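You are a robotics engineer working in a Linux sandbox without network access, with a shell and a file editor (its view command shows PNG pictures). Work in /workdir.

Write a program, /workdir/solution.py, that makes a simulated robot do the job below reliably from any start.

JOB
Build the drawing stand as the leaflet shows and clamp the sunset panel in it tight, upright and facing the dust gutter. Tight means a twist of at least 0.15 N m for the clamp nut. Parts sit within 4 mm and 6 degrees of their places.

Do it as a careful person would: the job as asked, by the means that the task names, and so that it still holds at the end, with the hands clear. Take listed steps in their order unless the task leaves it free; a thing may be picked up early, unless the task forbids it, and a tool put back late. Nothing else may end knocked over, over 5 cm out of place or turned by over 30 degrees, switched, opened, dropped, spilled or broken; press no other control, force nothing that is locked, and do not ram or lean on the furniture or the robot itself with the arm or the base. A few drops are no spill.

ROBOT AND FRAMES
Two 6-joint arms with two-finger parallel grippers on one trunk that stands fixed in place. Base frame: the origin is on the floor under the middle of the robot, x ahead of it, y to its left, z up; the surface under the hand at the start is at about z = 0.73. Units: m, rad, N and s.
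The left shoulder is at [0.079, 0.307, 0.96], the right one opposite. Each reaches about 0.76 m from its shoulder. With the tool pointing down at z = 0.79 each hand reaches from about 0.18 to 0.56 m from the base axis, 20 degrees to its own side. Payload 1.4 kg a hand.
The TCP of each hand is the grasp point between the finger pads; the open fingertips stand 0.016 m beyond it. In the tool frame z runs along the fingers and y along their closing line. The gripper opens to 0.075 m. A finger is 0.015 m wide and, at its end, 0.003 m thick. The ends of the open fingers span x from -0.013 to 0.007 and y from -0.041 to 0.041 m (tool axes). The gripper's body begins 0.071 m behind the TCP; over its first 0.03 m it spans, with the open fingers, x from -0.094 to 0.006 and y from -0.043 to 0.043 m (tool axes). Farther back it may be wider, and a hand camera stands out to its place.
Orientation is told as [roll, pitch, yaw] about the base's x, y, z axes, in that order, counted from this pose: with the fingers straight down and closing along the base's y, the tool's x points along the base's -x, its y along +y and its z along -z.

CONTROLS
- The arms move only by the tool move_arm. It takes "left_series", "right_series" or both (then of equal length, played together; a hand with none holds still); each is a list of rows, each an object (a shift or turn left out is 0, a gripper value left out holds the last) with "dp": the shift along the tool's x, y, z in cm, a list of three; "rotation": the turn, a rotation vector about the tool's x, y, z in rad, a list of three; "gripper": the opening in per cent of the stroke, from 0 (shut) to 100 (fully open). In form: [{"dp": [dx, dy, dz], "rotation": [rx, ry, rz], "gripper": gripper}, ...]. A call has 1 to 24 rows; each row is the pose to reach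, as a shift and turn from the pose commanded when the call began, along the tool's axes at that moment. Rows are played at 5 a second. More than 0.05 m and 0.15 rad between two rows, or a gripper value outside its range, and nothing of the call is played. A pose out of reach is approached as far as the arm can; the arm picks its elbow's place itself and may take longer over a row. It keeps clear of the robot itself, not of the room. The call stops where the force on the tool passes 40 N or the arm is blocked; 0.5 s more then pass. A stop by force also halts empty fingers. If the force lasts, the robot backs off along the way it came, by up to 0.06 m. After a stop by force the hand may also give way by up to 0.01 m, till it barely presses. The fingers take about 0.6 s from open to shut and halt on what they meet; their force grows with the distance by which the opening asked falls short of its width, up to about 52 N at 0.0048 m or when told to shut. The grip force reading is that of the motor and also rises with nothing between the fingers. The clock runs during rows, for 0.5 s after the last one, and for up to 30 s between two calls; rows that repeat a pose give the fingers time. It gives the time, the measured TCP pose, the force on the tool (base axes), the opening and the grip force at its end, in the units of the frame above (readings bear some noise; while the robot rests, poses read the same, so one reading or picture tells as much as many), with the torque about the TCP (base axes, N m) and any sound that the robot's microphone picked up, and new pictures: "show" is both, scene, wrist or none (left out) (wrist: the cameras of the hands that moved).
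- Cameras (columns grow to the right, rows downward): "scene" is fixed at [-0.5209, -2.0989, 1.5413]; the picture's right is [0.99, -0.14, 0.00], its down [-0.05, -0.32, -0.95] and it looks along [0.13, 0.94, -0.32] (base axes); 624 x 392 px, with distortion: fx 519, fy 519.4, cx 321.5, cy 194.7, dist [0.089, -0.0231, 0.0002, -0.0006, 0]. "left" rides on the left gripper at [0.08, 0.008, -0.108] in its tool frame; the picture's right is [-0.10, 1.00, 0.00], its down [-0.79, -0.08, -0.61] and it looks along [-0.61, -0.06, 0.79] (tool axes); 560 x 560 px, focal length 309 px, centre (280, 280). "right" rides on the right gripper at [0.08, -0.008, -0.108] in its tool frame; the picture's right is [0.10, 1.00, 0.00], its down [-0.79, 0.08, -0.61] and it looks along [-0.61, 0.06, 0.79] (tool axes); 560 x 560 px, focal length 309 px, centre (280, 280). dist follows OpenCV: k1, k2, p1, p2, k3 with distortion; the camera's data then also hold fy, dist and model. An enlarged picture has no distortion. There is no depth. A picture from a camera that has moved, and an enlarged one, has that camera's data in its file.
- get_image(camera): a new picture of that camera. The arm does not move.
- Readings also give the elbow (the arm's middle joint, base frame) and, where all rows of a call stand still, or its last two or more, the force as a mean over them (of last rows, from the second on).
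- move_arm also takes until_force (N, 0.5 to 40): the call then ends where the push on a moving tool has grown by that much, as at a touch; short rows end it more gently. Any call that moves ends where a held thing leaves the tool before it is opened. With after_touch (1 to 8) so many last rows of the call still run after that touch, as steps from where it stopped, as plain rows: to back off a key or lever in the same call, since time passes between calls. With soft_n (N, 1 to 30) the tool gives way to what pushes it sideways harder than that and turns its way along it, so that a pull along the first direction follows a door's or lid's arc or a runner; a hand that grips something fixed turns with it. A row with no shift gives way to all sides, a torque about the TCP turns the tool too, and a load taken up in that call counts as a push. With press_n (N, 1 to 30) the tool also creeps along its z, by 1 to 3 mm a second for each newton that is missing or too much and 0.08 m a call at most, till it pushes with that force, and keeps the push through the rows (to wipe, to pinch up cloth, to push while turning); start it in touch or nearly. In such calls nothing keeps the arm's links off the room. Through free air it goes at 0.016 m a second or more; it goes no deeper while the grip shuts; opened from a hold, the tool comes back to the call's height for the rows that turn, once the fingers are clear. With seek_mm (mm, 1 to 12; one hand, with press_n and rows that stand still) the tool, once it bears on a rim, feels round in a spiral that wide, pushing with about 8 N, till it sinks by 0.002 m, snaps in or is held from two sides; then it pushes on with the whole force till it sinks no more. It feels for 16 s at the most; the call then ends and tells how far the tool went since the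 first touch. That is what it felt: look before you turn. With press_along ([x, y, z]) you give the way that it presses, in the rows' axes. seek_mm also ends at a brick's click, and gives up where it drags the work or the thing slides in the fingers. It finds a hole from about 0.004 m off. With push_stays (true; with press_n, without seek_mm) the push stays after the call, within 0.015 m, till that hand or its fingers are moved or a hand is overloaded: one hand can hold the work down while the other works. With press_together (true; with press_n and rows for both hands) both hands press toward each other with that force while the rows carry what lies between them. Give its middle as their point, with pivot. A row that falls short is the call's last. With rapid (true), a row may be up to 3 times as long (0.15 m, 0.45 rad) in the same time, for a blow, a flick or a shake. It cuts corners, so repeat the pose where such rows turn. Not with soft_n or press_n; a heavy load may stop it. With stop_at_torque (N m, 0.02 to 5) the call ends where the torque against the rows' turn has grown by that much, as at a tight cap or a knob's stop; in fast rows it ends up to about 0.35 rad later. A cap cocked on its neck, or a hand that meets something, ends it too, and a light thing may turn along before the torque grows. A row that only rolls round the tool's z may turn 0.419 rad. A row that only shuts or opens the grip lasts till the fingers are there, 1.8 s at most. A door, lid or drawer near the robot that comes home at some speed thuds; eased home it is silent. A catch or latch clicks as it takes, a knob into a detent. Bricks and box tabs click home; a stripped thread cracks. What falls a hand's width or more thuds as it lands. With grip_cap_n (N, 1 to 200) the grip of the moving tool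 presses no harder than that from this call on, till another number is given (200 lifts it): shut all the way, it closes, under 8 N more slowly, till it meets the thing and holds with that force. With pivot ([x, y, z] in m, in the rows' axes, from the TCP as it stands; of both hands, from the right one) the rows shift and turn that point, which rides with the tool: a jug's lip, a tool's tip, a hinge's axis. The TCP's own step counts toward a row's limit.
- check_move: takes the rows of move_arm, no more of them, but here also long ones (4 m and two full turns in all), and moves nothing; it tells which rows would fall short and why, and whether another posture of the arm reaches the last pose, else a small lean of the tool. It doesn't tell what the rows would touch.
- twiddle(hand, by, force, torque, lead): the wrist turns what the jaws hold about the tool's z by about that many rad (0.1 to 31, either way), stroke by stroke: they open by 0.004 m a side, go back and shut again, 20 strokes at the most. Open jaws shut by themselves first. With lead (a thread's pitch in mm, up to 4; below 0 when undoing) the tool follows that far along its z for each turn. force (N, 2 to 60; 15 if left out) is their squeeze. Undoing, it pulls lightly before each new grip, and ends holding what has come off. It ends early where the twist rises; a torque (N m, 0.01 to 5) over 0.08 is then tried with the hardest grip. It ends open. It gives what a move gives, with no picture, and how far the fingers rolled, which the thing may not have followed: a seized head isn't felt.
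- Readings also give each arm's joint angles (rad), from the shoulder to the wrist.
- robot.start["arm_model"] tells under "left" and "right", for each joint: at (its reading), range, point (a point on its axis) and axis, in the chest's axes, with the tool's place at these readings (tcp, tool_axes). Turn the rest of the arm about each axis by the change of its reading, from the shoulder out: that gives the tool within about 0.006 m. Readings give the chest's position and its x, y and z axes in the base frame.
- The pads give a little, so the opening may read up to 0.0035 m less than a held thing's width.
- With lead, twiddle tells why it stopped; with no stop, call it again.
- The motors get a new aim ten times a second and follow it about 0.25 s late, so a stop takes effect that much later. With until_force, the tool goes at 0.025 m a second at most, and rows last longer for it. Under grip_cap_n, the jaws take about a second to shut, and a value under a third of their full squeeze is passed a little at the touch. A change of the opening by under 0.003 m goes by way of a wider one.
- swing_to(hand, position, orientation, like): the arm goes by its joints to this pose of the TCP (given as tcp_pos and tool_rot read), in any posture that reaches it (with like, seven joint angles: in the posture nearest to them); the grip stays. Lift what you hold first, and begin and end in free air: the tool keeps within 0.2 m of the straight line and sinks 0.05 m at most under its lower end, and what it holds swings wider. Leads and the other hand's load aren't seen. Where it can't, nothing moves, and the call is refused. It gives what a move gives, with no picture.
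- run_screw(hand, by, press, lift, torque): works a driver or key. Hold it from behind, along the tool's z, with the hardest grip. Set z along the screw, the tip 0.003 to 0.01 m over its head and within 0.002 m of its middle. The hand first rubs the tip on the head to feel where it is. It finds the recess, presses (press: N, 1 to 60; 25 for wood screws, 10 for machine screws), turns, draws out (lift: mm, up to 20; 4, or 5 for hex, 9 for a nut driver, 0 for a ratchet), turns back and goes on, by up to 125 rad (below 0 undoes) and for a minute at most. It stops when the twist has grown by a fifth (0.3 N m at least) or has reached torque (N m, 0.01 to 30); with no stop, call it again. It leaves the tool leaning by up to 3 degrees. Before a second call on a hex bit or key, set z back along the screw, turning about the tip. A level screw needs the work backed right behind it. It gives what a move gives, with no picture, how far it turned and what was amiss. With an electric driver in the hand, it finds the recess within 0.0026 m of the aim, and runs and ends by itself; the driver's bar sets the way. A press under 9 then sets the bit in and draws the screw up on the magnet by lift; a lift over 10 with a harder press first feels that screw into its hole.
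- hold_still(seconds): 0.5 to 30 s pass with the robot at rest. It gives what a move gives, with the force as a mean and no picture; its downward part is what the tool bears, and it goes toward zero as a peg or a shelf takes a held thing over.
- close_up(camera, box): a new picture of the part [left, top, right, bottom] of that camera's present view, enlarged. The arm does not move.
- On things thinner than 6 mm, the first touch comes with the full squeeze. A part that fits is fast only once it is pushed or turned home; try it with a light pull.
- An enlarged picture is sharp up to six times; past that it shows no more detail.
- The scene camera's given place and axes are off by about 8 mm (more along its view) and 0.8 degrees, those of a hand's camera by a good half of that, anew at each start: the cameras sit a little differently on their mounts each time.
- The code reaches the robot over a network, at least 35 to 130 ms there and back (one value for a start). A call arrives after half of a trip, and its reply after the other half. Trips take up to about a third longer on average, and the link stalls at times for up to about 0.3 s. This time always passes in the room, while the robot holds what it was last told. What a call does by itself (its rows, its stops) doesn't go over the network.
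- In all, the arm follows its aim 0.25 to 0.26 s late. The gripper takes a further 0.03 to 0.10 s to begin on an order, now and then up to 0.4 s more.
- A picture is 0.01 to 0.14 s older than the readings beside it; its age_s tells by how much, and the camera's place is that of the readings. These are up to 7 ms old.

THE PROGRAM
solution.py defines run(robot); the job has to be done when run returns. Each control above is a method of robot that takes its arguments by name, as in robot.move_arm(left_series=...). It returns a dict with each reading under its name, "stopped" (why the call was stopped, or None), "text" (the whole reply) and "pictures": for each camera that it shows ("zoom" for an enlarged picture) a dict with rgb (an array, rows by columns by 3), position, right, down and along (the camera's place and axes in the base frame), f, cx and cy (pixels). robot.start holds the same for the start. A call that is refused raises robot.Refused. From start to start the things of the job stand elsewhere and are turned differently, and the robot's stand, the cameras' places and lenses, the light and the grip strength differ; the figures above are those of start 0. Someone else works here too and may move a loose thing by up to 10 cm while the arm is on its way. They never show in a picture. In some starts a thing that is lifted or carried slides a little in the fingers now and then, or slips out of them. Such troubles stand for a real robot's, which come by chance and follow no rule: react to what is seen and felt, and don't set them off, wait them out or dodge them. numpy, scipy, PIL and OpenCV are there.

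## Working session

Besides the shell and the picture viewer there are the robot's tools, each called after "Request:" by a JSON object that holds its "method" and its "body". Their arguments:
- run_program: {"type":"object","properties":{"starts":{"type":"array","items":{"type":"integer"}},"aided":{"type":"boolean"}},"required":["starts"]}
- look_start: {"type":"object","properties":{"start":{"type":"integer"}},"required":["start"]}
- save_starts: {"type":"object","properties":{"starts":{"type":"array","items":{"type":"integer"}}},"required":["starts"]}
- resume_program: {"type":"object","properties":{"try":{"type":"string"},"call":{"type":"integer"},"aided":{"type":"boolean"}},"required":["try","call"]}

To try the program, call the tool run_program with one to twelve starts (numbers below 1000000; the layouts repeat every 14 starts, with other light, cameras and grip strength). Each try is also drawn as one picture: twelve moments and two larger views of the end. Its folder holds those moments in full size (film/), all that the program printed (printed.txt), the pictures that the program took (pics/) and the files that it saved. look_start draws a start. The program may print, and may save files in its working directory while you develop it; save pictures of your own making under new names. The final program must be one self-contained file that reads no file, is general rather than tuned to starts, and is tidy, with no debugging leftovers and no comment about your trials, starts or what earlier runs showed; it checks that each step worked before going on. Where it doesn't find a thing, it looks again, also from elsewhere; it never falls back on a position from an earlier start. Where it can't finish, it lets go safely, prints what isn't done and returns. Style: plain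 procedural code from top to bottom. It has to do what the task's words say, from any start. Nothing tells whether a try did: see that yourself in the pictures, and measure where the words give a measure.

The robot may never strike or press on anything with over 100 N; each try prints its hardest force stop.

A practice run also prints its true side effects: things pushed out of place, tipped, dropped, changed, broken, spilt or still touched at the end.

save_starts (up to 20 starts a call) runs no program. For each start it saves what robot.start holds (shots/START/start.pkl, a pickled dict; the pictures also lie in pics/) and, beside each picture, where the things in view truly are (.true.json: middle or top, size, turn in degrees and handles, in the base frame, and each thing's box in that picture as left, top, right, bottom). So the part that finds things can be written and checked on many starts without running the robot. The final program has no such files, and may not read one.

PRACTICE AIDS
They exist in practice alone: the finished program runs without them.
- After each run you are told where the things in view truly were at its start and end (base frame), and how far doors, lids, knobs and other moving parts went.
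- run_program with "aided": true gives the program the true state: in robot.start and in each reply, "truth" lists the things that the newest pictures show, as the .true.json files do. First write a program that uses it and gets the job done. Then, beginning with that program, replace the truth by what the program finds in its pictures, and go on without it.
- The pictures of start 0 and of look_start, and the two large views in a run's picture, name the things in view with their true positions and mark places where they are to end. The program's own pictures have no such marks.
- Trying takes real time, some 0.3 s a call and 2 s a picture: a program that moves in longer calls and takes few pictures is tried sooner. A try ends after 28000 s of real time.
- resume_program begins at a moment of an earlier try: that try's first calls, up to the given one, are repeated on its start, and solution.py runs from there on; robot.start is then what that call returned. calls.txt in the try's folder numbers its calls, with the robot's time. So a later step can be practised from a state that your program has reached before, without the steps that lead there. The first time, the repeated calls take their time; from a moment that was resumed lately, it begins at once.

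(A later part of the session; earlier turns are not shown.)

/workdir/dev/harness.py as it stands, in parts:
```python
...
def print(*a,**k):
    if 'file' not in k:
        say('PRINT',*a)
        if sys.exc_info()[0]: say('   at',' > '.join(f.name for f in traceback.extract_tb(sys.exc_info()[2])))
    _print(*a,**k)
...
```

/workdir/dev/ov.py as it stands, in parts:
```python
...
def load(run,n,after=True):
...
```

```bash
cd /workdir; cat src/p6_look.py; sed -n 1,400p src/p6z_find.py
```

```text
# ---------------------------------------------------------------- looking

def take_view(w, hand, zoom_on=None):
    """A new picture, enlarged round the given points of the room if they fill only a small part of it."""
    picture = None
    if zoom_on is not None:
        lens = w.robot.start["pictures"][hand.name]
        size, seen = len(lens["rgb"]), apply(inv(camera_pose(hand)), zoom_on)
        uv = lens["f"] * seen[:, :2] / np.maximum(seen[:, 2:], 0.01) + [lens["cx"], lens["cy"]]
        side = int(max(np.ptp(uv, axis=0).max() + 50, 160))
        if side < 0.8 * size:
            left, top = np.clip((uv.min(0) + uv.max(0) - side) / 2, 0, size - side).astype(int).tolist()
            picture = w.robot.close_up(camera=hand.name, box=[left, top, left + side, top + side])["pictures"]["zoom"]
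    picture = picture or w.robot.get_image(camera=hand.name)["pictures"][hand.name]
    note_joints(w, hand, solve_chain(hand.shoulder, picture_pose(picture) @ inv(hand.given_mount))[0])
    return new_view(w, hand, picture)


def loosen(w, thing, scale=1.0):
    """Allow for the thing having slid in the fingers, or having been pushed where it stands."""
    if is_hand(thing.carrier):
        add_doubt(w, thing, scale * np.array([0.006, 0.0015, 0.006, 0.03, 0.15, 0.03]), tool_pose(thing.carrier))
    else:
        add_doubt(w, thing, scale * np.array([0.01, 0.01, 0.002, 0.02, 0.02, 0.08]))


def witness(thing, fit, par=0.42):
    """How much one fit speaks for the thing being there, or against it."""
    return (fit.merit - par) * min(2 * fit.count / len(thing.shape.edges), 1)


def search_wider(w, view, thing, fit, stand_seen):
    """Look for a thing that fits badly farther from where it should be. Gives the better of the two fits.

    A part of the stand has moved with all of it, unless the stand was clearly seen in its place.
    """
    cov, base = w.cov.copy(), w.things["base"]
    if thing is base and stand_seen:
        return fit
    if thing.sits and stand_seen:
        loosen(w, thing, 0.4)
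    else:
        loosen(w, base if thing.sits else thing)
    wider = fit_thing(w, view, thing)
    if wider and wider.share > (0.7 if thing.sits else 0.55) and wider.merit > fit.merit + 0.03:
        return wider
    w.cov = cov
    return fit


def follow_things(w, view, wanted=()):
    """Fit all known things in a view, the surest first. Gives the fits, with `good` set on those learnt from."""
    def sureness(thing):
        points = visible_edges(view, thing.shape, as_seen(w, view.hand, thing)[0], [])[0]
        return len(points) / (1e-6 + w.cov.diagonal()[thing.at:thing.at + 6] @ [1, 1, 1, 0.01, 0.01, 0.01]) ** 0.25

    fits, stand_seen = {}, False
    for thing in sorted(known(w), key=sureness, reverse=True):
        fit = fit_thing(w, view, thing)
        if fit and fit.count >= 25:
            if thing.name in wanted and (fit.share < 0.65 or fit.support < 0.4 or fit.surprise > 25):
                fit = search_wider(w, view, thing, fit, stand_seen)
            fits[thing.name] = fit
            thing.trust = np.clip(thing.trust + witness(thing, fit, 0.22 if thing.kind == "gutter" else 0.36), -FULL_TRUST, FULL_TRUST)
            fit.good = fit.share > 0.55 and fit.support > 0.25 and fit.surprise < (35 if thing.name in wanted else 18)
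            if fit.good:
                learn(w, fit)
                stand_seen |= (thing.sits or thing.kind == "base") and fit.share > 0.75 and fit.count > 60
    return fits


def look(w, hand, thing, *also, zoom_on=None):
    """Take a picture and learn from it, above all about these things. Tells whether it showed the first."""
    fits = follow_things(w, take_view(w, hand, zoom_on), [wanted.name for wanted in (thing, *also)])
    return thing.name in fits and fits[thing.name].good


def corners(thing, T=None):
    return apply(place_of(thing) if T is None else T, np.array(list(itertools.product(*thing.shape.bounds))))


def middle(thing):
    return corners(thing).mean(0)


def doubt_left(w, hand, joints, spot, things):
    """How unsure the things' places near a spot would still be after a picture from this posture."""
    lens, present = w.robot.start["pictures"][hand.name], hand.joints
    view = SimpleNamespace(f=lens["f"], centre=np.array([lens["cx"], lens["cy"]]), size=len(lens["rgb"]))
    hand.joints, variance = joints, 0
    for thing in things:
        T, information = inv(camera_pose(hand)) @ place_of(thing), np.diag(np.repeat([0.003, 0.01], 3) ** -2.0)
        points, along = visible_edges(view, thing.shape, T, sight_blockers(w, hand, thing))
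        if len(points) >= 35:
            J = edge_jacobian(view, T, points, edge_normals(view, T, points, along)[1])
            J = np.sqrt(edge_weights(J, along))[:, None] * J @ adjoint(inv(place_of(thing)) @ frame(spot))
            information += J.T @ J
        variance += inv(information).diagonal()[:3].sum()
    hand.joints = present
    return math.sqrt(variance)


def go_to_see(w, hand, spot, things):
    """Bring a camera to a new place from which it sees the things near a spot well. Tells whether there was one."""
    side, rise, roll, nearness, dip = w.random.uniform([-PI, 0.1, -1.3, 2.2, 0.1], [PI, 1.45, 1.3, 6, 0.5], (6000, 5)).T
    cameras = frame(spot) @ turn(Z, side) @ turn(X, PI / 2 + rise) @ turn(Z, roll) @ shift(z=-1 / nearness)
    tools = cameras @ turn(X, -dip) @ inv(hand.mount)
    elsewhere = norm((cameras - camera_pose(hand))[:, :3, 3], axis=1) > 0.08
    joints = joints_for(hand, tools[elsewhere & (reach(hand, tools)[2] > 0.08)])[0]
    joints = joints[clearance(w, hand, joints) > 0.03][:70]
    for posture in sorted(joints, key=lambda posture: doubt_left(w, hand, posture, spot, things))[:3]:
        try:
            travel(w, hand, posture)
            return True
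        except Failed:
            continue
    return False


def look_from_afar(w, hand, thing):
    """Go and look at a thing with a free hand, and withdraw again. Tells whether it was there."""
    seen = go_to_see(w, hand, middle(thing), [thing]) and look(w, hand, thing)
    park(w, hand)
    return seen


# ---------------------------------------------------------------- finding things

WORK_AREA = np.array([[0.17, 0.8], [-0.7, 0.62]])
# The near half of the drawing board lies wholly in the work area, and well back from the table's edge.
BOARD_AREA = WORK_AREA + [[0.08, -0.22], [0.37, -0.33]]
# Colour bands: from and to which share of a thing's height, and there the least and the most of its tints
# over those of the surroundings. The panel shows blue sea below and purple sky above.
WOOD = [(0.14, 0.86, (0.3, 0.1), (2.5, 1.3))]
COLOURS = {"gutter": [(0.14, 0.86, (-0.8, -0.8), (0.05, -0.04))], "nut": [(0.14, 0.86, (0.3, 0.45), (5, 5))],
           "board": [(0.14, 0.86, (-0.5, -0.5), (0.5, 0.5))],
           "panel": [(0.3, 0.38, (-2, -2), (-0.1, 0)), (0.8, 0.95, (-0.25, -0.7), (0.45, -0.02))]}
# Things that are set out with their front towards the worker, and keep their heading in a fall: the least cosine of their turn.
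FACING = {"board": 0.9, "panel": 0.0}
# Wood shows its edges best, and a thing that is known no longer misleads the search for the next.
SEARCH_ORDER = ("base", "board", "ledge", "post 1", "post 2", "rail", "block", "panel", "clamp", "gutter", "nut")
# Postures of the left arm that show the table; the right arm takes their mirror images.
SURVEY = np.array([[-0.7, -0.15, -0.05, 1.42, 0, -0.5], [-0.3, 0.35, -0.15, 1.25, -0.15, 1.3],
                   [-0.35, 0.28, 0.08, 0.7, -0.7, 0.7], [-0.55, 0.4, -0.7, 1.42, 0.15, -0.4],
                   [0.2, 0.35, -0.65, 1.42, 0, 0.1], [0.3, -0.2, 0.15, 1.42, 0, 0]])
# Turns that change a thing's looks only a little.
LOOKALIKES = {"clamp": (PI / 2, PI, -PI / 2), "ledge": (PI,)}


def tipped(thing, angle):
    """A thing's poses on level ground when it is tipped by this angle from how it rests; a long one only rolls."""
    resting = RESTING.get(thing.kind, np.eye(4))
    if angle == 0:
        return resting[None]
    poses = np.array([turn(axis, way * angle) @ resting for axis in (X, Y) for way in (1, -1)])
    heights = corners(thing, poses)[..., 2]
    return (shift(z=-heights.min(1)) @ poses)[np.ptp(heights, axis=1) < 0.07]


def lean_of(thing, T):
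    """How far a thing at T is tipped from how it rests."""
    up = RESTING.get(thing.kind, np.eye(4))[2, :3]
    return math.acos(np.clip(((T @ SYMMETRIES[thing.kind])[:, 2, :3] @ up).max(), -1, 1))


def has_tumbled(thing):
    return thing.kind != "panel" and lean_of(thing, place_of(thing)) > 0.95 and np.ptp(corners(thing)[:, 2]) < 0.07


def has_toppled(thing):
    return thing.kind == "panel" and thing.carrier is None and lean_of(thing, thing.pose) > 0.15


def rested(w, thing, poses):
    """Poses on the table, raised where they lie on the drawing board and tilted where they lie across its edge."""
    board = w.things["board"]
    if board.pose is None:
        return poses if thing is board else shift(z=0.008) @ poses
    local = inv(board.pose) @ poses
    outward = np.array([[0, -1, 0], [1, 0, 0], [-1, 0, 0]])
    beyond = corners(thing, local) @ outward.T - [0, 0.37, 0.37]
    side = beyond.mean(1).argmax(1)
    beyond = beyond[np.arange(len(poses)), :, side]
    near, far, step = beyond.min(1), beyond.max(1), BOARD_Z - TABLE_Z
    angle = np.where((near < 0) & (near + far > 0), np.arctan2(step, far), 0)
    edge = frame(outward[side] * [0.37, 0, 0])
    tilt = twist(np.c_[0 * local[:, :3, 3], angle[:, None] * np.cross([0, 0, 1], outward[side])])
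    return board.pose @ shift(z=step * (near < 0)) @ edge @ tilt @ inv(edge) @ local


def slots(w):
    """The two poses in which the panel can stand in its block."""
    return w.things["block"].pose @ SYMMETRIES["block"] @ RESTING["panel"]


def plain_edges(form, lying):
    """The edge samples of a shape in a resting pose that can be seen from most sides."""
    eyes = inv(turn(Z, np.arange(8) * PI / 4 + 0.3) @ shift(0.4, 0, 0.5)) @ lying
    hidden = [hidden_by(apply(T, form.edges[:, :3]), T, form.boxes, -0.0001) for T in eyes]
    return form.edges[(np.mean(hidden, 0) < 0.3) & (form.edges[:, 6] == 0)]


def pose_distance(thing, A, B):
    """About how far the ends of a thing lie apart in two poses, minding that it may be symmetric."""
    lever = np.r_[np.ptp(thing.shape.bounds, axis=1) / 2, 1]
    return np.min([norm((A - B @ same) * lever, axis=(-1, -2)) for same in SYMMETRIES[thing.kind]], 0)


def mark_open_ground(w, view, level):
    """Note the pixels of a view that show the work area and nothing known above a level, and the edge pixels among them."""
    camera, board = camera_pose(view.hand), w.things["board"]
    blockers = sight_blockers(w, view.hand, board) + ([] if board.pose is None else [(inv(camera) @ board.pose, NEIGHBOURS)])
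    grid = np.stack(np.meshgrid(*[np.arange(3.5, view.size, 8)] * 2), -1)
    spots = on_level(view, camera, grid.reshape(-1, 2), level)
    free = in_sight(view, apply(inv(camera), spots), blockers) & (box_distance(spots[:, :2], WORK_AREA[None]) < 0.15)
    view.free = cv2.resize(free.reshape(grid.shape[:2]).astype(np.uint8), (view.size, view.size)) > 0
    view.free_edges = view.edge_pixels[view.free[pixel_of(view, view.edge_pixels[:, 0])]]


def on_level(view, camera, uv, height):
    """Where the rays through picture points come down to this height."""
    rays = np.insert((uv - view.centre) / view.f, 2, 1, -1) @ camera[:3, :3].T
    return camera[:3, 3] + rays * (camera[2, 3] - height) / np.maximum(-rays[..., 2:], 0.01)


def edge_support(view, camera, edges, poses, blur):
    """How well edge samples, at each of these poses in the room, lie on edges that run their way and not across it."""
    uv, normals = edge_normals(view, inv(camera) @ poses, edges[:, :3], edges[:, 3:6])
    pixels, sector = pixel_of(view, uv), sector_of(normals)
    seen = (abs(uv - view.size / 2) < view.size / 2 - 2).all(-1) & view.free[pixels]
    along, across = (1 / (1 + (view.distance[(k % DIRECTIONS, *pixels)] / (4 * blur)) ** 2) for k in (sector, sector + DIRECTIONS // 2))
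    return ((along - 0.35 * across) * seen).sum(-1) / (seen.sum(-1) + 0.25 * len(edges))


def possible(w, thing, places):
    """Which of these places on the table can be the thing's. The nuts beside the other kit belong to that."""
    area = BOARD_AREA if thing.kind == "board" else WORK_AREA
    allowed = box_distance(places[:, :2, 3], area[None]) < 0
    allowed &= (turn(Z, -thing.faced) @ places)[:, 0, 0] > FACING.get(thing.kind, -2)
    if thing.kind == "nut" and is_known(w.things["board"]):
        allowed &= apply(inv(w.things["board"].pose), places[:, :3, 3])[:, 0] > -0.3
    return allowed


def guesses(w, view, thing, lying, count):
    """Likely resting poses of a thing in one view, with their support.

    Edge samples of the thing are laid on edge pixels at random, and the best of these poses are improved.
    """
    camera, edges = camera_pose(view.hand), plain_edges(thing.shape, lying)
    points, along = apply(lying, edges[:, :3]), edges[:, 3:6] @ lying[:3, :3].T
    sample = w.random.choice(np.flatnonzero(abs(along[:, 2]) < 0.3), count)
    heights = points[sample, 2, None, None] + (TABLE_Z if thing.kind == "board" else BOARD_Z - 0.003)
    spots = on_level(view, camera, w.random.choice(view.free_edges, count), heights)
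    way = spots[:, 1] - spots[:, 0]
    yaw = np.arctan2(way[:, 1], way[:, 0]) - np.arctan2(along[sample, 1], along[sample, 0]) + PI * w.random.integers(2, size=count)
    places = shift(*spots[:, 0, :2].T, TABLE_Z) @ turn(Z, yaw) @ shift(*-points[sample, :2].T)
    places = places[possible(w, thing, places)]
    size = norm(np.ptp(thing.shape.bounds, axis=1))
    for blur, keep, samples in ((4, 30, 36), (3, 14, 50), (2, 6, 70), (1.5, 3, 100)):
        if len(places) == 0:
            return []
        poses = rested(w, thing, places @ lying)
        support = edge_support(view, camera, w.random.permutation(edges)[:samples], poses, blur)
        ranked, best = np.argsort(-support)[:400], []
        while len(ranked) and len(best) < keep:
            best.append(ranked[0])
            ranked = ranked[pose_distance(thing, poses[ranked], poses[ranked[0]]) > 0.012]
        x, y, swing = w.random.normal(size=(3, 40, len(best))) * np.linspace(0, 1.5 * blur * MM, 40)[:, None]
        places = (places[best] @ shift(x, y) @ turn(Z, 2 * swing / size)).reshape(-1, 4, 4)
    return list(zip(support[best], poses[best]))


def colour_fits(w, view, thing, T):
    """Whether a thing at T has the right colours in a view."""
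    blockers, bounds, verdicts = sight_blockers(w, view.hand, thing), thing.shape.bounds, []
    bare_back = thing.kind == "panel" and thing.fell and (inv(T) @ camera_pose(view.hand))[1, 3] > 0
    for bottom, top, low, high in WOOD if bare_back else COLOURS.get(thing.kind, WOOD):
        inside = bounds[:, 0] + w.random.uniform([0.14, 0.14, bottom], [0.86, 0.86, top], (80, 3)) * np.ptp(bounds, axis=1)
        points = apply(inv(camera_pose(view.hand)) @ T, inside)
        points = points[in_sight(view, points, blockers)]
        if len(points) >= 8:
            colours = tints(view.picture["rgb"][pixel_of(view, project(view, points))]) - view.tint
            verdicts.append(((colours > low) & (colours < high)).all(1).mean() > 0.4)
    return any(verdicts) and all(verdicts)


def overlap(w, thing, T):
    """Which share of a thing at T would lie inside the other parts. All of it counts if it reaches deep into the table."""
    points = apply(T, w.random.uniform(*thing.shape.bounds.T, (400, 3)))
    points = points[box_distance(apply(inv(T), points), thing.shape.boxes) < 0.001]
    parts = solids(w, [thing.name, "board", "panel", "block"])[2:]
    inside = sum((box_distance(apply(inv(place), points), boxes) < 0).mean() for place, boxes in parts)
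    return min(inside + (corners(thing, T)[:, 2].min() < TABLE_Z - 0.016), 1)


def explained(fit):
    """How many edge samples a fit matches beyond chance. That tells apart the poses which have the same outline."""
    return (fit.merit - 0.27) * fit.count


def lookalikes(thing, T):
    """The poses, turned about the middle of its body, in which a thing looks much as it does at T."""
    turns = [turn(Z, angle) for angle in LOOKALIKES.get(thing.kind, ())]
    if thing.fell and thing.kind != "panel":
        turns += [*turn(X, [PI / 2, PI, -PI / 2]), *turn(Y, PI) @ turn(X, [0, PI / 2, -PI / 2])]
    centre = shift(z=min(thing.shape.bounds[2].mean(), 0.011))
    poses = [T @ centre @ turned @ inv(centre) for turned in turns]
    return [shift(z=corners(thing, T)[:, 2].min() - corners(thing, pose)[:, 2].min()) @ pose for pose in poses]


def evidence(w, thing, views):
    """Follow a guess through the views, the first being the one that it came from.

    Tells how well they bear it out, and how much of them it explains.
    """
    totals, coloured = np.zeros(2), []
    for view in views:
        recall(w, view.postures)
        fit = fit_thing(w, view, thing)
        if fit and fit.count >= 25:
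            totals += (fit.merit - 0.42) * min(fit.count / 80, 1) if thing.fell else witness(thing, fit), explained(fit)
            if fit.share > 0.55 and fit.support > 0.25 and fit.surprise < 30:
                learn(w, fit)
                coloured.append(colour_fits(w, view, thing, place_of(thing)))
        if totals[0] <= 0 or not coloured:
            return 0, 0
    if thing.kind != "board":
        totals *= np.interp(overlap(w, thing, place_of(thing)), (0.1, 0.5), (1, 0.2))
    return totals * min(2 * np.mean(coloured), 1)


def fallen_poses(w, thing):
    """How else a thing may lie after a fall: on another side or on top of something. The panel may lean either way."""
    if thing.kind != "panel":
        return [shift(z=w.random.uniform(0.01, 0.03)) @ tipped(thing, 0)[0], *tipped(thing, PI / 2), tipped(thing, PI)[0]]
    leans = np.r_[PI / 2, w.random.uniform([1.3, 1, 0.6, 0.2], [1.5, 1.3, 1, 0.6]), w.random.uniform(0, 1.8)]
    heights = np.r_[[0.003] * 5, w.random.uniform(0.02, 0.045)]
    return [*shift(z=heights) @ turn(X, leans), *shift(z=heights) @ turn(X, -leans)]


def likely_poses(w, view, thing):
    """Guesses at a thing in one view. One that has fallen may have tumbled, also onto the base or into its seat."""
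    lyings, likely = list(tipped(thing, 0)), []
    if thing.fell:
        lyings += fallen_poses(w, thing)
        likely += [(0.5, place_of(parent_of(w, thing)) @ JOINTS[thing.name].seat)]
    mark_open_ground(w, view, BOARD_Z + 0.025 * thing.fell)
    for lying in lyings if len(view.free_edges) else []:
        likely += guesses(w, view, thing, lying, 3000)
    if thing.kind == "panel" and is_known(w.things["block"]):
        slotted = slots(w) @ turn(X, w.random.uniform(-0.06, 0.06))
        likely += [(0.9, T) for T in slotted[possible(w, thing, slotted)]]
    return [(support, T, view) for support, T in likely if colour_fits(w, view, thing, T)]


def find(w, thing, views, least):
    """Search the views for a thing that rests on the table or the board. Gives the weight of the evidence.

    If no place has more for it than `least`, all stays as it was.
    """
    unchanged = snapshot(w)
    thing.pose, thing.carrier, found, tried = None, None, [], []
    before, postures = snapshot(w), [hand.joints for hand in w.hands]
    for view in views:
        recall(w, view.postures)
        found += likely_poses(w, view, thing)
    doubt, tilt = 0.008 if known(w) else 0.04, 0.001 if thing.kind in ("board", "block") else 0.06
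    if thing.fell:
        found, tilt = [guess for guess in found if overlap(w, thing, guess[1]) < 0.6], 0.15

    def try_out(T, view, tilt):
        roll_back(w, before)
        assume(w, thing, None, T, [doubt, doubt, 0.05 * tilt + 0.0003, tilt, tilt, 0.06])
        weight, detail = evidence(w, thing, sorted(views, key=lambda v: (v is not view, v.hand is not view.hand)))
        return SimpleNamespace(weight=weight, detail=detail, state=snapshot(w), guess=T, view=view, pose=thing.pose)

    for _, T, view in sorted(found, key=lambda guess: -guess[0]):
        if len(tried) < 10 + 20 * thing.fell and sum(pose_distance(thing, T, option.guess) < 0.015 for option in tried) < 2:
            tried.append(try_out(T, view, tilt))
    alike = sorted(tried, key=lambda option: -option.weight)[:1]
    alike += [try_out(T, option.view, 0.06) for option in alike for T in lookalikes(thing, option.pose)]
    weight = max((option.weight for option in alike), default=0)
    roll_back(w, max(alike, key=lambda option: option.detail).state if weight > least else unchanged)
    recall(w, postures)
    return weight if weight > least else None


def lies_otherwise(w, hand, thing):
    """Whether a close look from above shows another side of a thing on top than was thought.

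    The first round settles the thing's outline, and the second one compares the poses that share it.
    """
    view, before, T, lean = take_view(w, hand), snapshot(w), thing.pose, lean_of(thing, thing.pose)
    for doubt in (ROUGHLY, 0.05 * ROUGHLY):
        options = [(0, T)]
        for guess in [T] + lookalikes(thing, T):
            assume(w, thing, None, guess, doubt)
            fit, odds = fit_thing(w, view, thing), 1.15 if abs(lean_of(thing, guess) - lean) < 1 else 1
            if fit and fit.merit > 0.5:
                options.append((odds * explained(fit) * fit.merit, guess @ twist(fit.change)))
        T = max(options, key=lambda option: option[0])[1]
    roll_back(w, before)
    if abs(lean_of(thing, T) - lean) < 1:
        return False
    assume(w, thing, None, T, ROUGHLY)
    follow_things(w, view, [thing.name])
    return True


def look_around(w, spread):
    """Pictures of the whole work area from above all that stands on it, each with the fits of the known things."""
    for hand in w.hands:
        park(w, other_hand(w, hand))
        for posture in [] if held_by(w, hand) else SURVEY * [hand.side, 1, 1, 1, hand.side, hand.side]:
            options = posture + w.random.normal(size=(40, 6)) * np.linspace(spread, 0.35, 40)[:, None]
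            options = np.clip(options, JOINT_LOW + 0.11, JOINT_HIGH - 0.11)
            balls = arm_balls(hand, true_angles(hand, options), STROKE)
            above = ((balls[..., 2] - balls[..., 3] > 0.94) & (balls[..., 0] < 0.55)).all(1)
            in_reach = reach(hand, true_chain(hand, options)[6])[2] > 0
            for joints in options[above & in_reach & (clearance(w, hand, options) > 0.02)][:1]:
                travel(w, hand, joints, STROKE)
                view = take_view(w, hand)
                if not hand.sees_fingers:
                    hand.sees_fingers = follow_fingers(w, view)
                fits = follow_things(w, view)
                view.weights = {name: min(witness(w.things[name], fit), fit.good) for name, fit in fits.items()}
                yield view


def survey(w):
    """Look round, from new places each time, until every loose thing has been seen where it is.

    A thing that is not needed yet may lie under another one; after two rounds the search for it is put off.
    """
    unsure = [w.things[name] for name in SEARCH_ORDER if w.things[name].carrier is None]
    needed = ["base", "board"] + [part.name for part in loose_parts(w)[:1]]
    for count, spread in enumerate((0.05 * bool(known(w)), 0.2, 0.2, 0.3)):
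        views = list(look_around(w, spread))
        weights = {t.name: sum(view.weights.get(t.name, 0) for view in views) for t in unsure}
        for thing in unsure + unsure:
            if weights[thing.name] < 0.8:
                weights[thing.name] = find(w, thing, views, max(weights[thing.name] + 0.1, 0.3)) or weights[thing.name]
        for thing in unsure:
            if count and is_known(thing) and thing.name not in needed:
                weights[thing.name], thing.trust = 1, FULL_TRUST
        unsure = [thing for thing in unsure if weights[thing.name] < 0.3 or thing.trust < 0]
        if not unsure:
            return
    missing = [thing.name for thing in unsure if thing.trust <= 0]
    if missing:
        raise Failed("cannot find the " + " and the ".join(missing))
```

```bash
cd /workdir; python - <<'E'
import glob,json,os,numpy as np
from PIL import Image, ImageDraw
calls=[l.split() for l in open('runs/062_start86/calls.txt')]
pics=sorted(glob.glob('runs/062_start86/pics/*.png'),key=lambda p:int(os.path.basename(p).split('_')[0]))[3:]
ic=[c for c in calls if c[3]!='move_arm']
sel=[(c,p) for c,p in zip(ic,pics) if 596<int(c[0])<648]
for c,p in sel:
    j=json.load(open(p[:-4]+'.json'))
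    print(c[0],c[1],c[3],os.path.basename(p),np.round(j['position'],3))
W=6;S=320
im=Image.new('RGB',(W*S,S*((len(sel)+W-1)//W)))
for i,(c,p) in enumerate(sel):
    t=Image.open(p).convert('RGB').resize((S,S)); ImageDraw.Draw(t).text((4,4),c[0]+' '+os.path.basename(p),fill='yellow')
    im.paste(t,(i%W*S,i//W*S))
im.save('tmp/m86.png')
E
sed -n 600,645p runs/062_start86/calls.txt | tr '\n' ';'
```

```text
603 1048.8 get_image 654_right.png [ 0.352 -0.092  1.131]
604 1049.3 close_up 655_zoom.png [0.073 0.052 1.069]
606 1050.5 get_image 657_right.png [ 0.352 -0.092  1.131]
607 1051.0 close_up 658_zoom.png [0.073 0.052 1.069]
613 1067.3 get_image 664_right.png [ 0.347 -0.092  1.123]
614 1067.6 close_up 665_zoom.png [0.353 0.17  0.992]
618 1077.0 get_image 669_right.png [ 0.346 -0.092  1.112]
619 1077.4 close_up 670_zoom.png [0.353 0.169 0.992]
622 1081.4 get_image 673_right.png [ 0.351 -0.094  1.112]
623 1081.8 close_up 674_zoom.png [0.353 0.169 0.992]
626 1085.7 get_image 678_right.png [ 0.354 -0.094  1.112]
627 1086.2 close_up 679_zoom.png [0.353 0.169 0.992]
630 1089.1 get_image 682_right.png [ 0.347 -0.09   1.148]
631 1089.6 close_up 683_zoom.png [0.353 0.169 0.992]
634 1095.2 get_image 686_right.png [ 0.397 -0.146  1.102]
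642 1109.0 get_image 694_left.png [0.16  0.166 1.176]
644 1112.6 get_image 696_left.png [0.441 0.259 1.079]
646 1115.2 get_image 698_left.png [0.412 0.199 1.006]
600 1046.8 s move_arm;601 1047.8 s move_arm;602 1048.7 s move_arm;603 1048.8 s get_image;604 1049.3 s close_up;605 1050.4 s move_arm;606 1050.5 s get_image;607 1051.0 s close_up;608 1053.3 s move_arm;609 1055.5 s move_arm;610 1061.2 s move_arm;611 1064.6 s move_arm;612 1067.2 s move_arm;613 1067.3 s get_image;614 1067.6 s close_up;615 1073.3 s move_arm;616 1075.3 s move_arm;617 1076.9 s move_arm;618 1077.0 s get_image;619 1077.4 s close_up;620 1079.7 s move_arm;621 1081.3 s move_arm;622 1081.4 s get_image;623 1081.8 s close_up;624 1084.1 s move_arm;625 1085.7 s move_arm;626 1085.7 s get_image;627 1086.2 s close_up;628 1087.2 s move_arm;629 1089.0 s move_arm;630 1089.1 s get_image;631 1089.6 s close_up;632 1093.5 s move_arm;633 1095.1 s move_arm;634 1095.2 s get_image;635 1098.2 s move_arm;636 1099.2 s move_arm;637 1100.1 s move_arm;638 1101.1 s move_arm;639 1105.8 s move_arm;640 1106.7 s move_arm;641 1108.9 s move_arm;642 1109.0 s get_image;643 1112.5 s move_arm;644 1112.6 s get_image;645 1115.1 s move_arm;
```

View /workdir/tmp/m86.png

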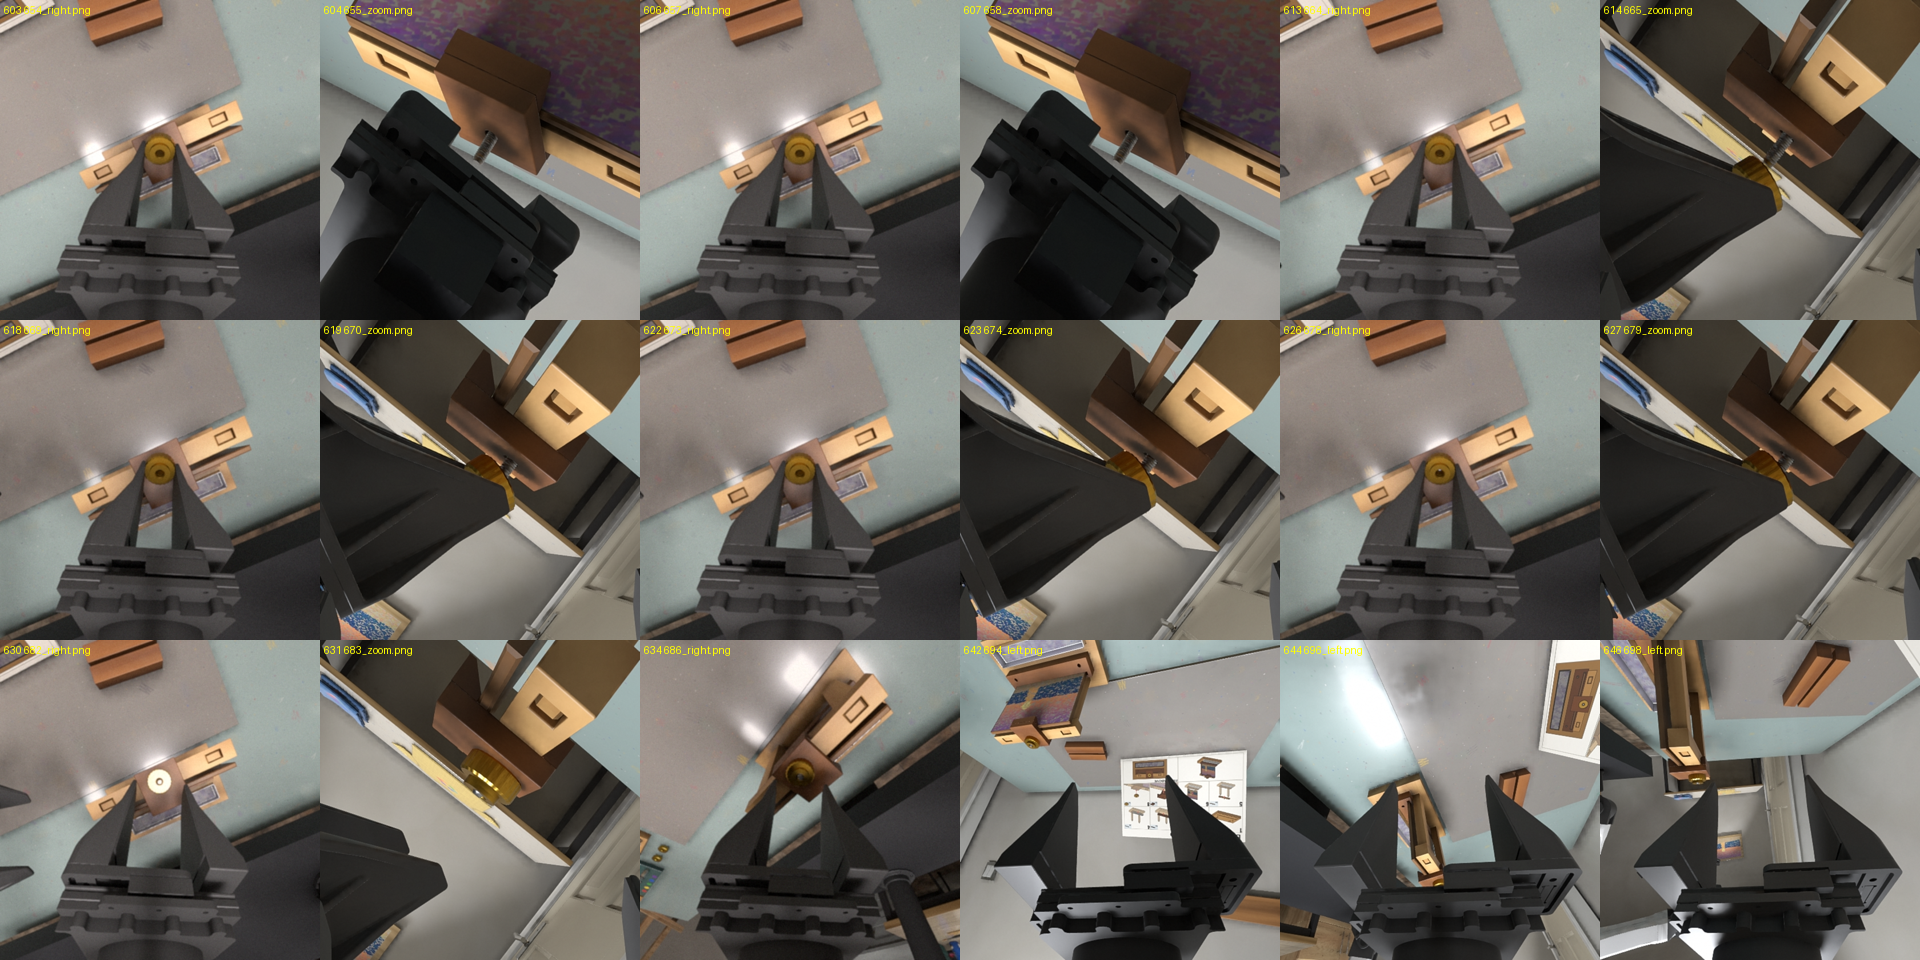

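```bash
cd /workdir; grep -n -i "nut" src/p2_models.py src/p7_grasp.py src/p8_build.py | cut -c1-220
cat > solution.py <<'E'
import numpy as np
def run(robot):
    def say(tag, r):
        t=[(x.get('name'),x.get('middle'),x.get('turn_deg',x.get('turn'))) for x in (r.get('truth') or []) if 'clamp nut' in str(x.get('name'))]
        print(tag, r['right_tcp_pos'], 'w',r['right_grip_width'],'F',r['right_force'],'M',r['right_moment'],'j6',r['right_joint angles'][-1], r.get('stopped'), t, [l for l in r['text'].split('\n') if 'sound' in l.lower()])
    def mv(tag, rows, **k):
        say(tag, robot.move_arm(right_series=rows, show='wrist', **k))
    print([x for x in (robot.get_image(camera='right').get('truth') or []) if 'nut' in str(x)])
    mv('shut high',[{'gripper':0}])
    mv('open',[{'gripper':55}])
    mv('down',[{'dp':[0,0,.3]},{'dp':[0,0,.6]}])
    mv('shut',[{'gripper':0}])
    for i in range(3):
        mv('turn',[{'rotation':[0,0,.1*k]} for k in range(1,6)])
    for i in range(4):
        mv('lift',[{'dp':[0,0,-.15]},{'dp':[0,0,-.3]}])
    for i in range(2):
        mv('turn',[{'rotation':[0,0,.1*k]} for k in range(1,6)])
    mv('open',[{'gripper':55},{'gripper':55},{'gripper':55}])
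E
```

```text
src/p2_models.py:98:def nut_shape():
src/p2_models.py:141:          "nut": nut_shape(), "block": block_shape(), "board": board_shape()}
src/p2_models.py:144:              dict(base=1, ledge=1, gutter=2, rail=2, panel=1, clamp=1, nut=24, block=2, board=1).items()}
src/p7_grasp.py:40:    "nut": grip_table([g for a in range(12) for g in grips_at((0, 0, 9), turn(Z, a * PI / 12), 27, (4, 6))],
```

Request:
{"method": "resume_program", "body": {"try": "062_start86", "call": 637, "aided": true}}

```text
start 86: the program ran to its end; ended at 1118 s after 15 calls; force stops 0; side effects: te nut0 is still touched; picture: runs/063_start86/film.png
truly, at the start (base frame, m): stand base middle [0.433, 0.075, 0.761], turned 81.0 degrees; stand post middle [0.419, -0.185, 0.748], turned 180.0 degrees; stand post middle [0.475, -0.185, 0.748], turned 180.0 degrees; head rail middle [0.613, -0.32, 0.761], turned -30.0 degrees; grooved ledge middle [0.604, 0.166, 0.751], turned -70.0 degrees; dust gutter middle [0.547, 0.378, 0.749], turned -25.0 degrees; sunset panel middle [0.611, -0.135, 0.829], turned -90.0 degrees; panel clamp middle [0.38, 0.277, 0.746], turned 112.0 degrees; clamp nut middle [0.339, -0.134, 0.737], turned 119.0 degrees; drawing board middle [0.634, 0.065, 0.734], turned -90.0 degrees; press nut middle [0.435, 0.5, 0.737], turned -90.0 degrees; rammer middle [0.502, 0.483, 0.756], turned -90.0 degrees
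truly, at the end (base frame, m): stand base middle [0.316, -0.099, 0.752], turned -90.0 degrees; stand post middle [0.356, -0.169, 0.835], turned -90.0 degrees; stand post middle [0.357, -0.029, 0.835], turned 90.0 degrees; head rail middle [0.357, -0.099, 0.933], turned 90.0 degrees; grooved ledge middle [0.328, -0.099, 0.772], turned -91.0 degrees; dust gutter middle [0.282, -0.098, 0.765], turned -90.0 degrees; sunset panel middle [0.34, -0.1, 0.85], turned -90.0 degrees; panel clamp middle [0.349, -0.099, 0.931], turned -90.0 degrees; clamp nut middle [0.355, -0.083, 0.954], turned -124.0 degrees; slotted block middle [0.601, -0.135, 0.753], turned -97.0 degrees; press nut middle [0.435, 0.5, 0.737], turned -90.0 degrees; rammer middle [0.502, 0.483, 0.756], turned -90.0 degrees; drawing board middle [0.634, 0.065, 0.734], turned -90.0 degrees; press nut middle [0.435, 0.57, 0.737], turned -90.0 degrees; rammer middle [0.502, 0.535, 0.756], turned -90.0 degrees; rammer middle [0.548, 0.509, 0.756], turned -90.0 degrees
[{'name': 'clamp nut', 'centre': [0.358, -0.1, 0.949], 'size': [0.028, 0.028, 0.014], 'yaw': -97.0, 'tilt': 180, 'foot_top_z': [0.942, 0.956]}, {'name': 'press nut', 'centre': [0.435, 0.5, 0.737], 'size': [0.031, 0.031, 0.014], 'yaw': -90.0, 'tilt': 0, 'foot_top_z': [0.73, 0.744]}, {'name': 'press nut', 'centre': [0.435, 0.57, 0.737], 'size': [0.031, 0.031, 0.014], 'yaw': -90.0, 'tilt': 0, 'foot_top_z': [0.73, 0.744]}]
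shut high [0.3542, -0.0802, 0.9747] w 0.0161 F [2.1, 1.0, 2.8] M [-0.09, 0.06, -0.02] j6 -1.433 None [('clamp nut', None, None)] []
open [0.354, -0.0806, 0.9746] w 0.0409 F [-2.1, -1.6, -0.7] M [-0.02, -0.01, 0.02] j6 -1.435 None [('clamp nut', None, None)] []
down [0.3544, -0.0807, 0.9696] w 0.0409 F [-0.2, 0.1, 0.8] M [-0.08, -0.01, 0.03] j6 -1.435 None [('clamp nut', None, None)] []
shut [0.3547, -0.0806, 0.9688] w 0.0267 F [1.7, 1.7, 4.2] M [-0.04, 0.08, 0.01] j6 -1.433 None [('clamp nut', None, None)] []
turn [0.355, -0.0798, 0.9684] w 0.0267 F [-2.2, -0.6, -0.2] M [0.0, -0.02, 0.02] j6 -0.96 None [('clamp nut', None, None)] []
turn [0.3552, -0.0798, 0.9683] w 0.0267 F [-2.8, -2.1, -1.8] M [-0.02, -0.02, 0.02] j6 -0.504 None [('clamp nut', None, None)] []
turn [0.3551, -0.08, 0.9689] w 0.0267 F [-0.1, 0.5, -0.8] M [-0.05, -0.03, 0.04] j6 -0.059 None [('clamp nut', None, None)] []
lift [0.3544, -0.08, 0.9701] w 0.0267 F [-1.4, -1.3, -2.2] M [0.02, -0.02, 0.02] j6 -0.058 None [('clamp nut', None, None)] []
lift [0.3546, -0.0807, 0.9739] w 0.0267 F [1.4, 2.6, 0.4] M [0.01, -0.01, 0.03] j6 -0.058 None [('clamp nut', None, None)] []
lift [0.3543, -0.0808, 0.9757] w 0.0267 F [0.0, -0.9, -1.0] M [0.03, -0.01, 0.0] j6 -0.058 None [('clamp nut', None, None)] []
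lift [0.3544, -0.0812, 0.9787] w 0.0267 F [-0.4, -0.9, -2.1] M [0.01, -0.03, 0.03] j6 -0.058 None [('clamp nut', None, None)] []
turn [0.3529, -0.0806, 0.9794] w 0.0267 F [3.1, 2.3, 3.2] M [-0.04, 0.02, 0.05] j6 0.386 None [('clamp nut', None, None)] []
turn [0.3525, -0.0814, 0.9798] w 0.0267 F [-1.0, -1.4, 0.8] M [-0.01, 0.0, 0.05] j6 0.84 None [('clamp nut', None, None)] []
open [0.3532, -0.0803, 0.9802] w 0.0416 F [-2.8, -1.1, -1.1] M [-0.02, -0.01, 0.01] j6 0.845 None [('clamp nut', None, None)] []
```

```bash
cd /workdir; cp solution.py tmp/exp_nut.py; cp tmp/final_2040.py solution.py; sed -n '/^def take(/,/^def put_down/p' src/p7_grasp.py src/p8_build.py | head -150; grep -n -A14 "^def let_go\|^def note_fall\|^def assume\|^def bearing\|^def relax\|^def press_through\|^def set_grip\|^def glide\|^def settle" src/*.py | cut -d- -f3- | cut -c1-170
```

```text
def take(w, thing, move):
    """Close a hand on a thing as planned, looking on the way, and lift it. Gives False if a new plan is needed."""
    hand, grips, planned = move.hand, GRIPS[thing.kind], place_of(thing)
    aim = inv(planned) @ move.tool
    thing.moves.append(move)
    park(w, other_hand(w, hand))
    travel(w, hand, postures_for(hand, backed_off(move.tool, 0.05)), STROKE)
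    if thing.fell and lies_otherwise(w, hand, thing):
        return False
    for distance in (0.02, 0):
        add_doubt(w, thing, NUDGED)
        if not look(w, hand, thing) and not look_from_afar(w, other_hand(w, hand), thing):
            raise Failed(f"the {thing.name} is not where it was")
        if pose_distance(thing, place_of(thing), planned) > 0.025:
            return False
        glide(w, hand, backed_off(place_of(thing) @ aim, distance), 0.008, distance == 0, move.opening)
    if has_toppled(thing):
        for tool, opening in zip(scoop_stages(place_of(thing), grips.tools[move.grip], place_of(thing) @ aim), (move.opening, 0.02)):
            glide(w, hand, shift(z=-0.001) @ tool, 0.004, True, opening)
    elif thing.kind == "panel":
        go_through(w, hand, [drawn_into_reach(hand, place_of(thing), grips.tools[move.grip])], 0.004, True, 0.022)
    set_grip(w, hand, 0)
    if abs(hand.width - grips.widths[move.grip] + 0.001) > 0.004:
        withdraw(w, hand, 0.04, 0.005, move.opening)
        raise Failed(f"the fingers missed the {thing.name}")
    assume(w, thing, hand, tool_pose(hand) @ inv(grips.tools[move.grip]), IN_HAND, tool_pose(hand))
    if thing.kind == "panel":
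        glide(w, hand, shift(z=0.035) @ tool_pose(hand), 0.01)
    else:
        withdraw(w, hand, 0.05)
    if not look(w, hand, thing):
        loosen(w, thing, 0.5)
    return True


def gripped_end(hand, thing):
    """Towards which end (-1 or 1) of a thing's x axis the hand is."""
    return math.copysign(1, (inv(place_of(thing)) @ tool_pose(hand))[0, 3])


def let_go(w, hand, thing):
    """Open the fingers and draw them clear: upwards, or sideways off the panel's edge."""
    set_grip(w, hand, max(GRIPS[thing.kind].openings[thing.moves[-1].grip], 0.0072))
    outward = gripped_end(hand, thing) * place_of(thing)[:3, 0]
    withdraw(w, hand, 0.04, towards=outward if thing.kind == "panel" else (0, 0, 1))


def put_down(w, thing, goal):
src/p3_filter.py:109:def assume(w, thing, carrier, T, doubt, about=None):
    """Start afresh with a thing: it is at T in the room and moves with the carrier."""
    thing.carrier, thing.pose, thing.trust = carrier, inv(place_of(carrier)) @ T, FULL_TRUST
    w.cov[thing.at:thing.at + 6] = w.cov[:, thing.at:thing.at + 6] = 0
    add_doubt(w, thing, doubt, about)


def note_joints(w, hand, joints):
    """Take in an arm's joint readings; a joint that has moved settles anew within its play."""
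    moved = abs(joints - hand.joints).sum()
    keep = np.exp(-moved / 1.5 - PLAY_RENEWAL * min(moved / 0.02, 1))
    play = slice(hand.at + 12, hand.at + 18)
    w.cov[play] *= keep[:, None]
    w.cov[:, play] *= keep
    w.cov[play, play] += np.diag((1 - keep ** 2) * PLAY_DOUBT ** 2)

src/p5_motion.py:198:def note_fall(w, thing):
    """A thing has fallen from where it was. It has to be found anew, and may lie on any side."""
    assume(w, thing, None, shift(z=(TABLE_Z + BOARD_Z) / 2 - corners(thing)[:, 2].min()) @ place_of(thing), ROUGHLY)
    thing.trust, thing.fell, thing.sits, thing.faced = -FULL_TRUST, True, False, heading(thing.pose)


def check_holds(w):
    """Shut a grip that has gone slack again, and see whether the fingers still hold their thing."""
    for hand in w.hands:
        thing = held_by(w, hand)
        if thing and w.reading[hand.name + "_gripper_force"] < 20:
            take_reading(w, w.robot.move_arm(**{hand.name + "_series": [{"gripper": 0}] * 4}))
        if thing and hand.width < 0.0015:
            note_fall(w, thing)
            raise Failed(f"the {thing.name} slipped out of the fingers")

src/p5_motion.py:290:def glide(w, hand, T, pace=0.02, exactly=False, opening=None):
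    """Take the tool straight to the pose T."""
    go_through(w, hand, postures_for(hand, straight(tool_pose(hand), T)), pace, exactly, opening)


src/p5_motion.py:295:def settle(w, hand, T, points, tolerance):
    """Correct the tool by its readings until these points (tool frame) are where they would be with it at T."""
    for _ in range(10):
        miss = (apply(tool_pose(hand), points) - apply(T, points)) * [1, 1, 0.6]
        if norm(miss, axis=1).max() < tolerance:
            break
        glide(w, hand, T, 0.008, True)
        tolerance *= 1.08


src/p5_motion.py:305:def press_through(w, hand, rows, **options):
    """Play rows whether or not something holds the tool back. A tremor keeps the joints free."""
    tremor = 0.6 * SHAKE[0] * (-1) ** np.arange(len(rows))[:, None]
    tremor[-1] = 0
    return play(w, [(hand, rows + tremor)], **options)


src/p5_motion.py:312:def bearing(hand, poses, point, push):
    """Rows that hold the tool at these poses while a point of it (tool frame) pushes down on something this hard."""
    rows = postures_for(hand, poses)
    frames = true_chain(hand, rows)
    at = frames[6][:, :3, :3] @ point + frames[6][:, :3, 3]
    torques = [push * np.cross(at - F[:, :3, 3], F[:, :3, axis])[:, 2] for F, axis in zip(frames, JOINT_AXES)]
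    return rows + np.transpose(torques) / STIFFNESS


src/p5_motion.py:321:def relax(w, hand):
    """Stop pressing: aim the tool at where it is."""
    play(w, [(hand, list(hand.joints + 0.6 * SHAKE))])


src/p5_motion.py:326:def set_grip(w, hand, opening, **options):
    play(w, [(hand, [aimed_joints(hand)])], opening, **options)


def park(w, hand):
    travel(w, hand, np.array([0.35 * hand.side, -0.35, 0.2, 1.25, 0, 0]), None if held_by(w, hand) else STROKE)



src/p7_grasp.py:296:def let_go(w, hand, thing):
    """Open the fingers and draw them clear: upwards, or sideways off the panel's edge."""
    set_grip(w, hand, max(GRIPS[thing.kind].openings[thing.moves[-1].grip], 0.0072))
    outward = gripped_end(hand, thing) * place_of(thing)[:3, 0]
    withdraw(w, hand, 0.04, towards=outward if thing.kind == "panel" else (0, 0, 1))


def put_down(w, thing, goal):
    """Lay a held thing down. One that leans is set firmly on its edge, and falls over that when it is let go."""
    hand, leans = thing.carrier, lean_of(thing, goal) > 0.3
    travel(w, hand, postures_for(hand, shift(z=0.035) @ goal @ inv(thing.pose)))
    look(w, hand, thing)
    glide(w, hand, shift(z=-0.001 if leans else 0.001) @ goal @ inv(thing.pose), 0.006)
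    assume(w, thing, None, goal, JUST_PUT)
    if leans:
```

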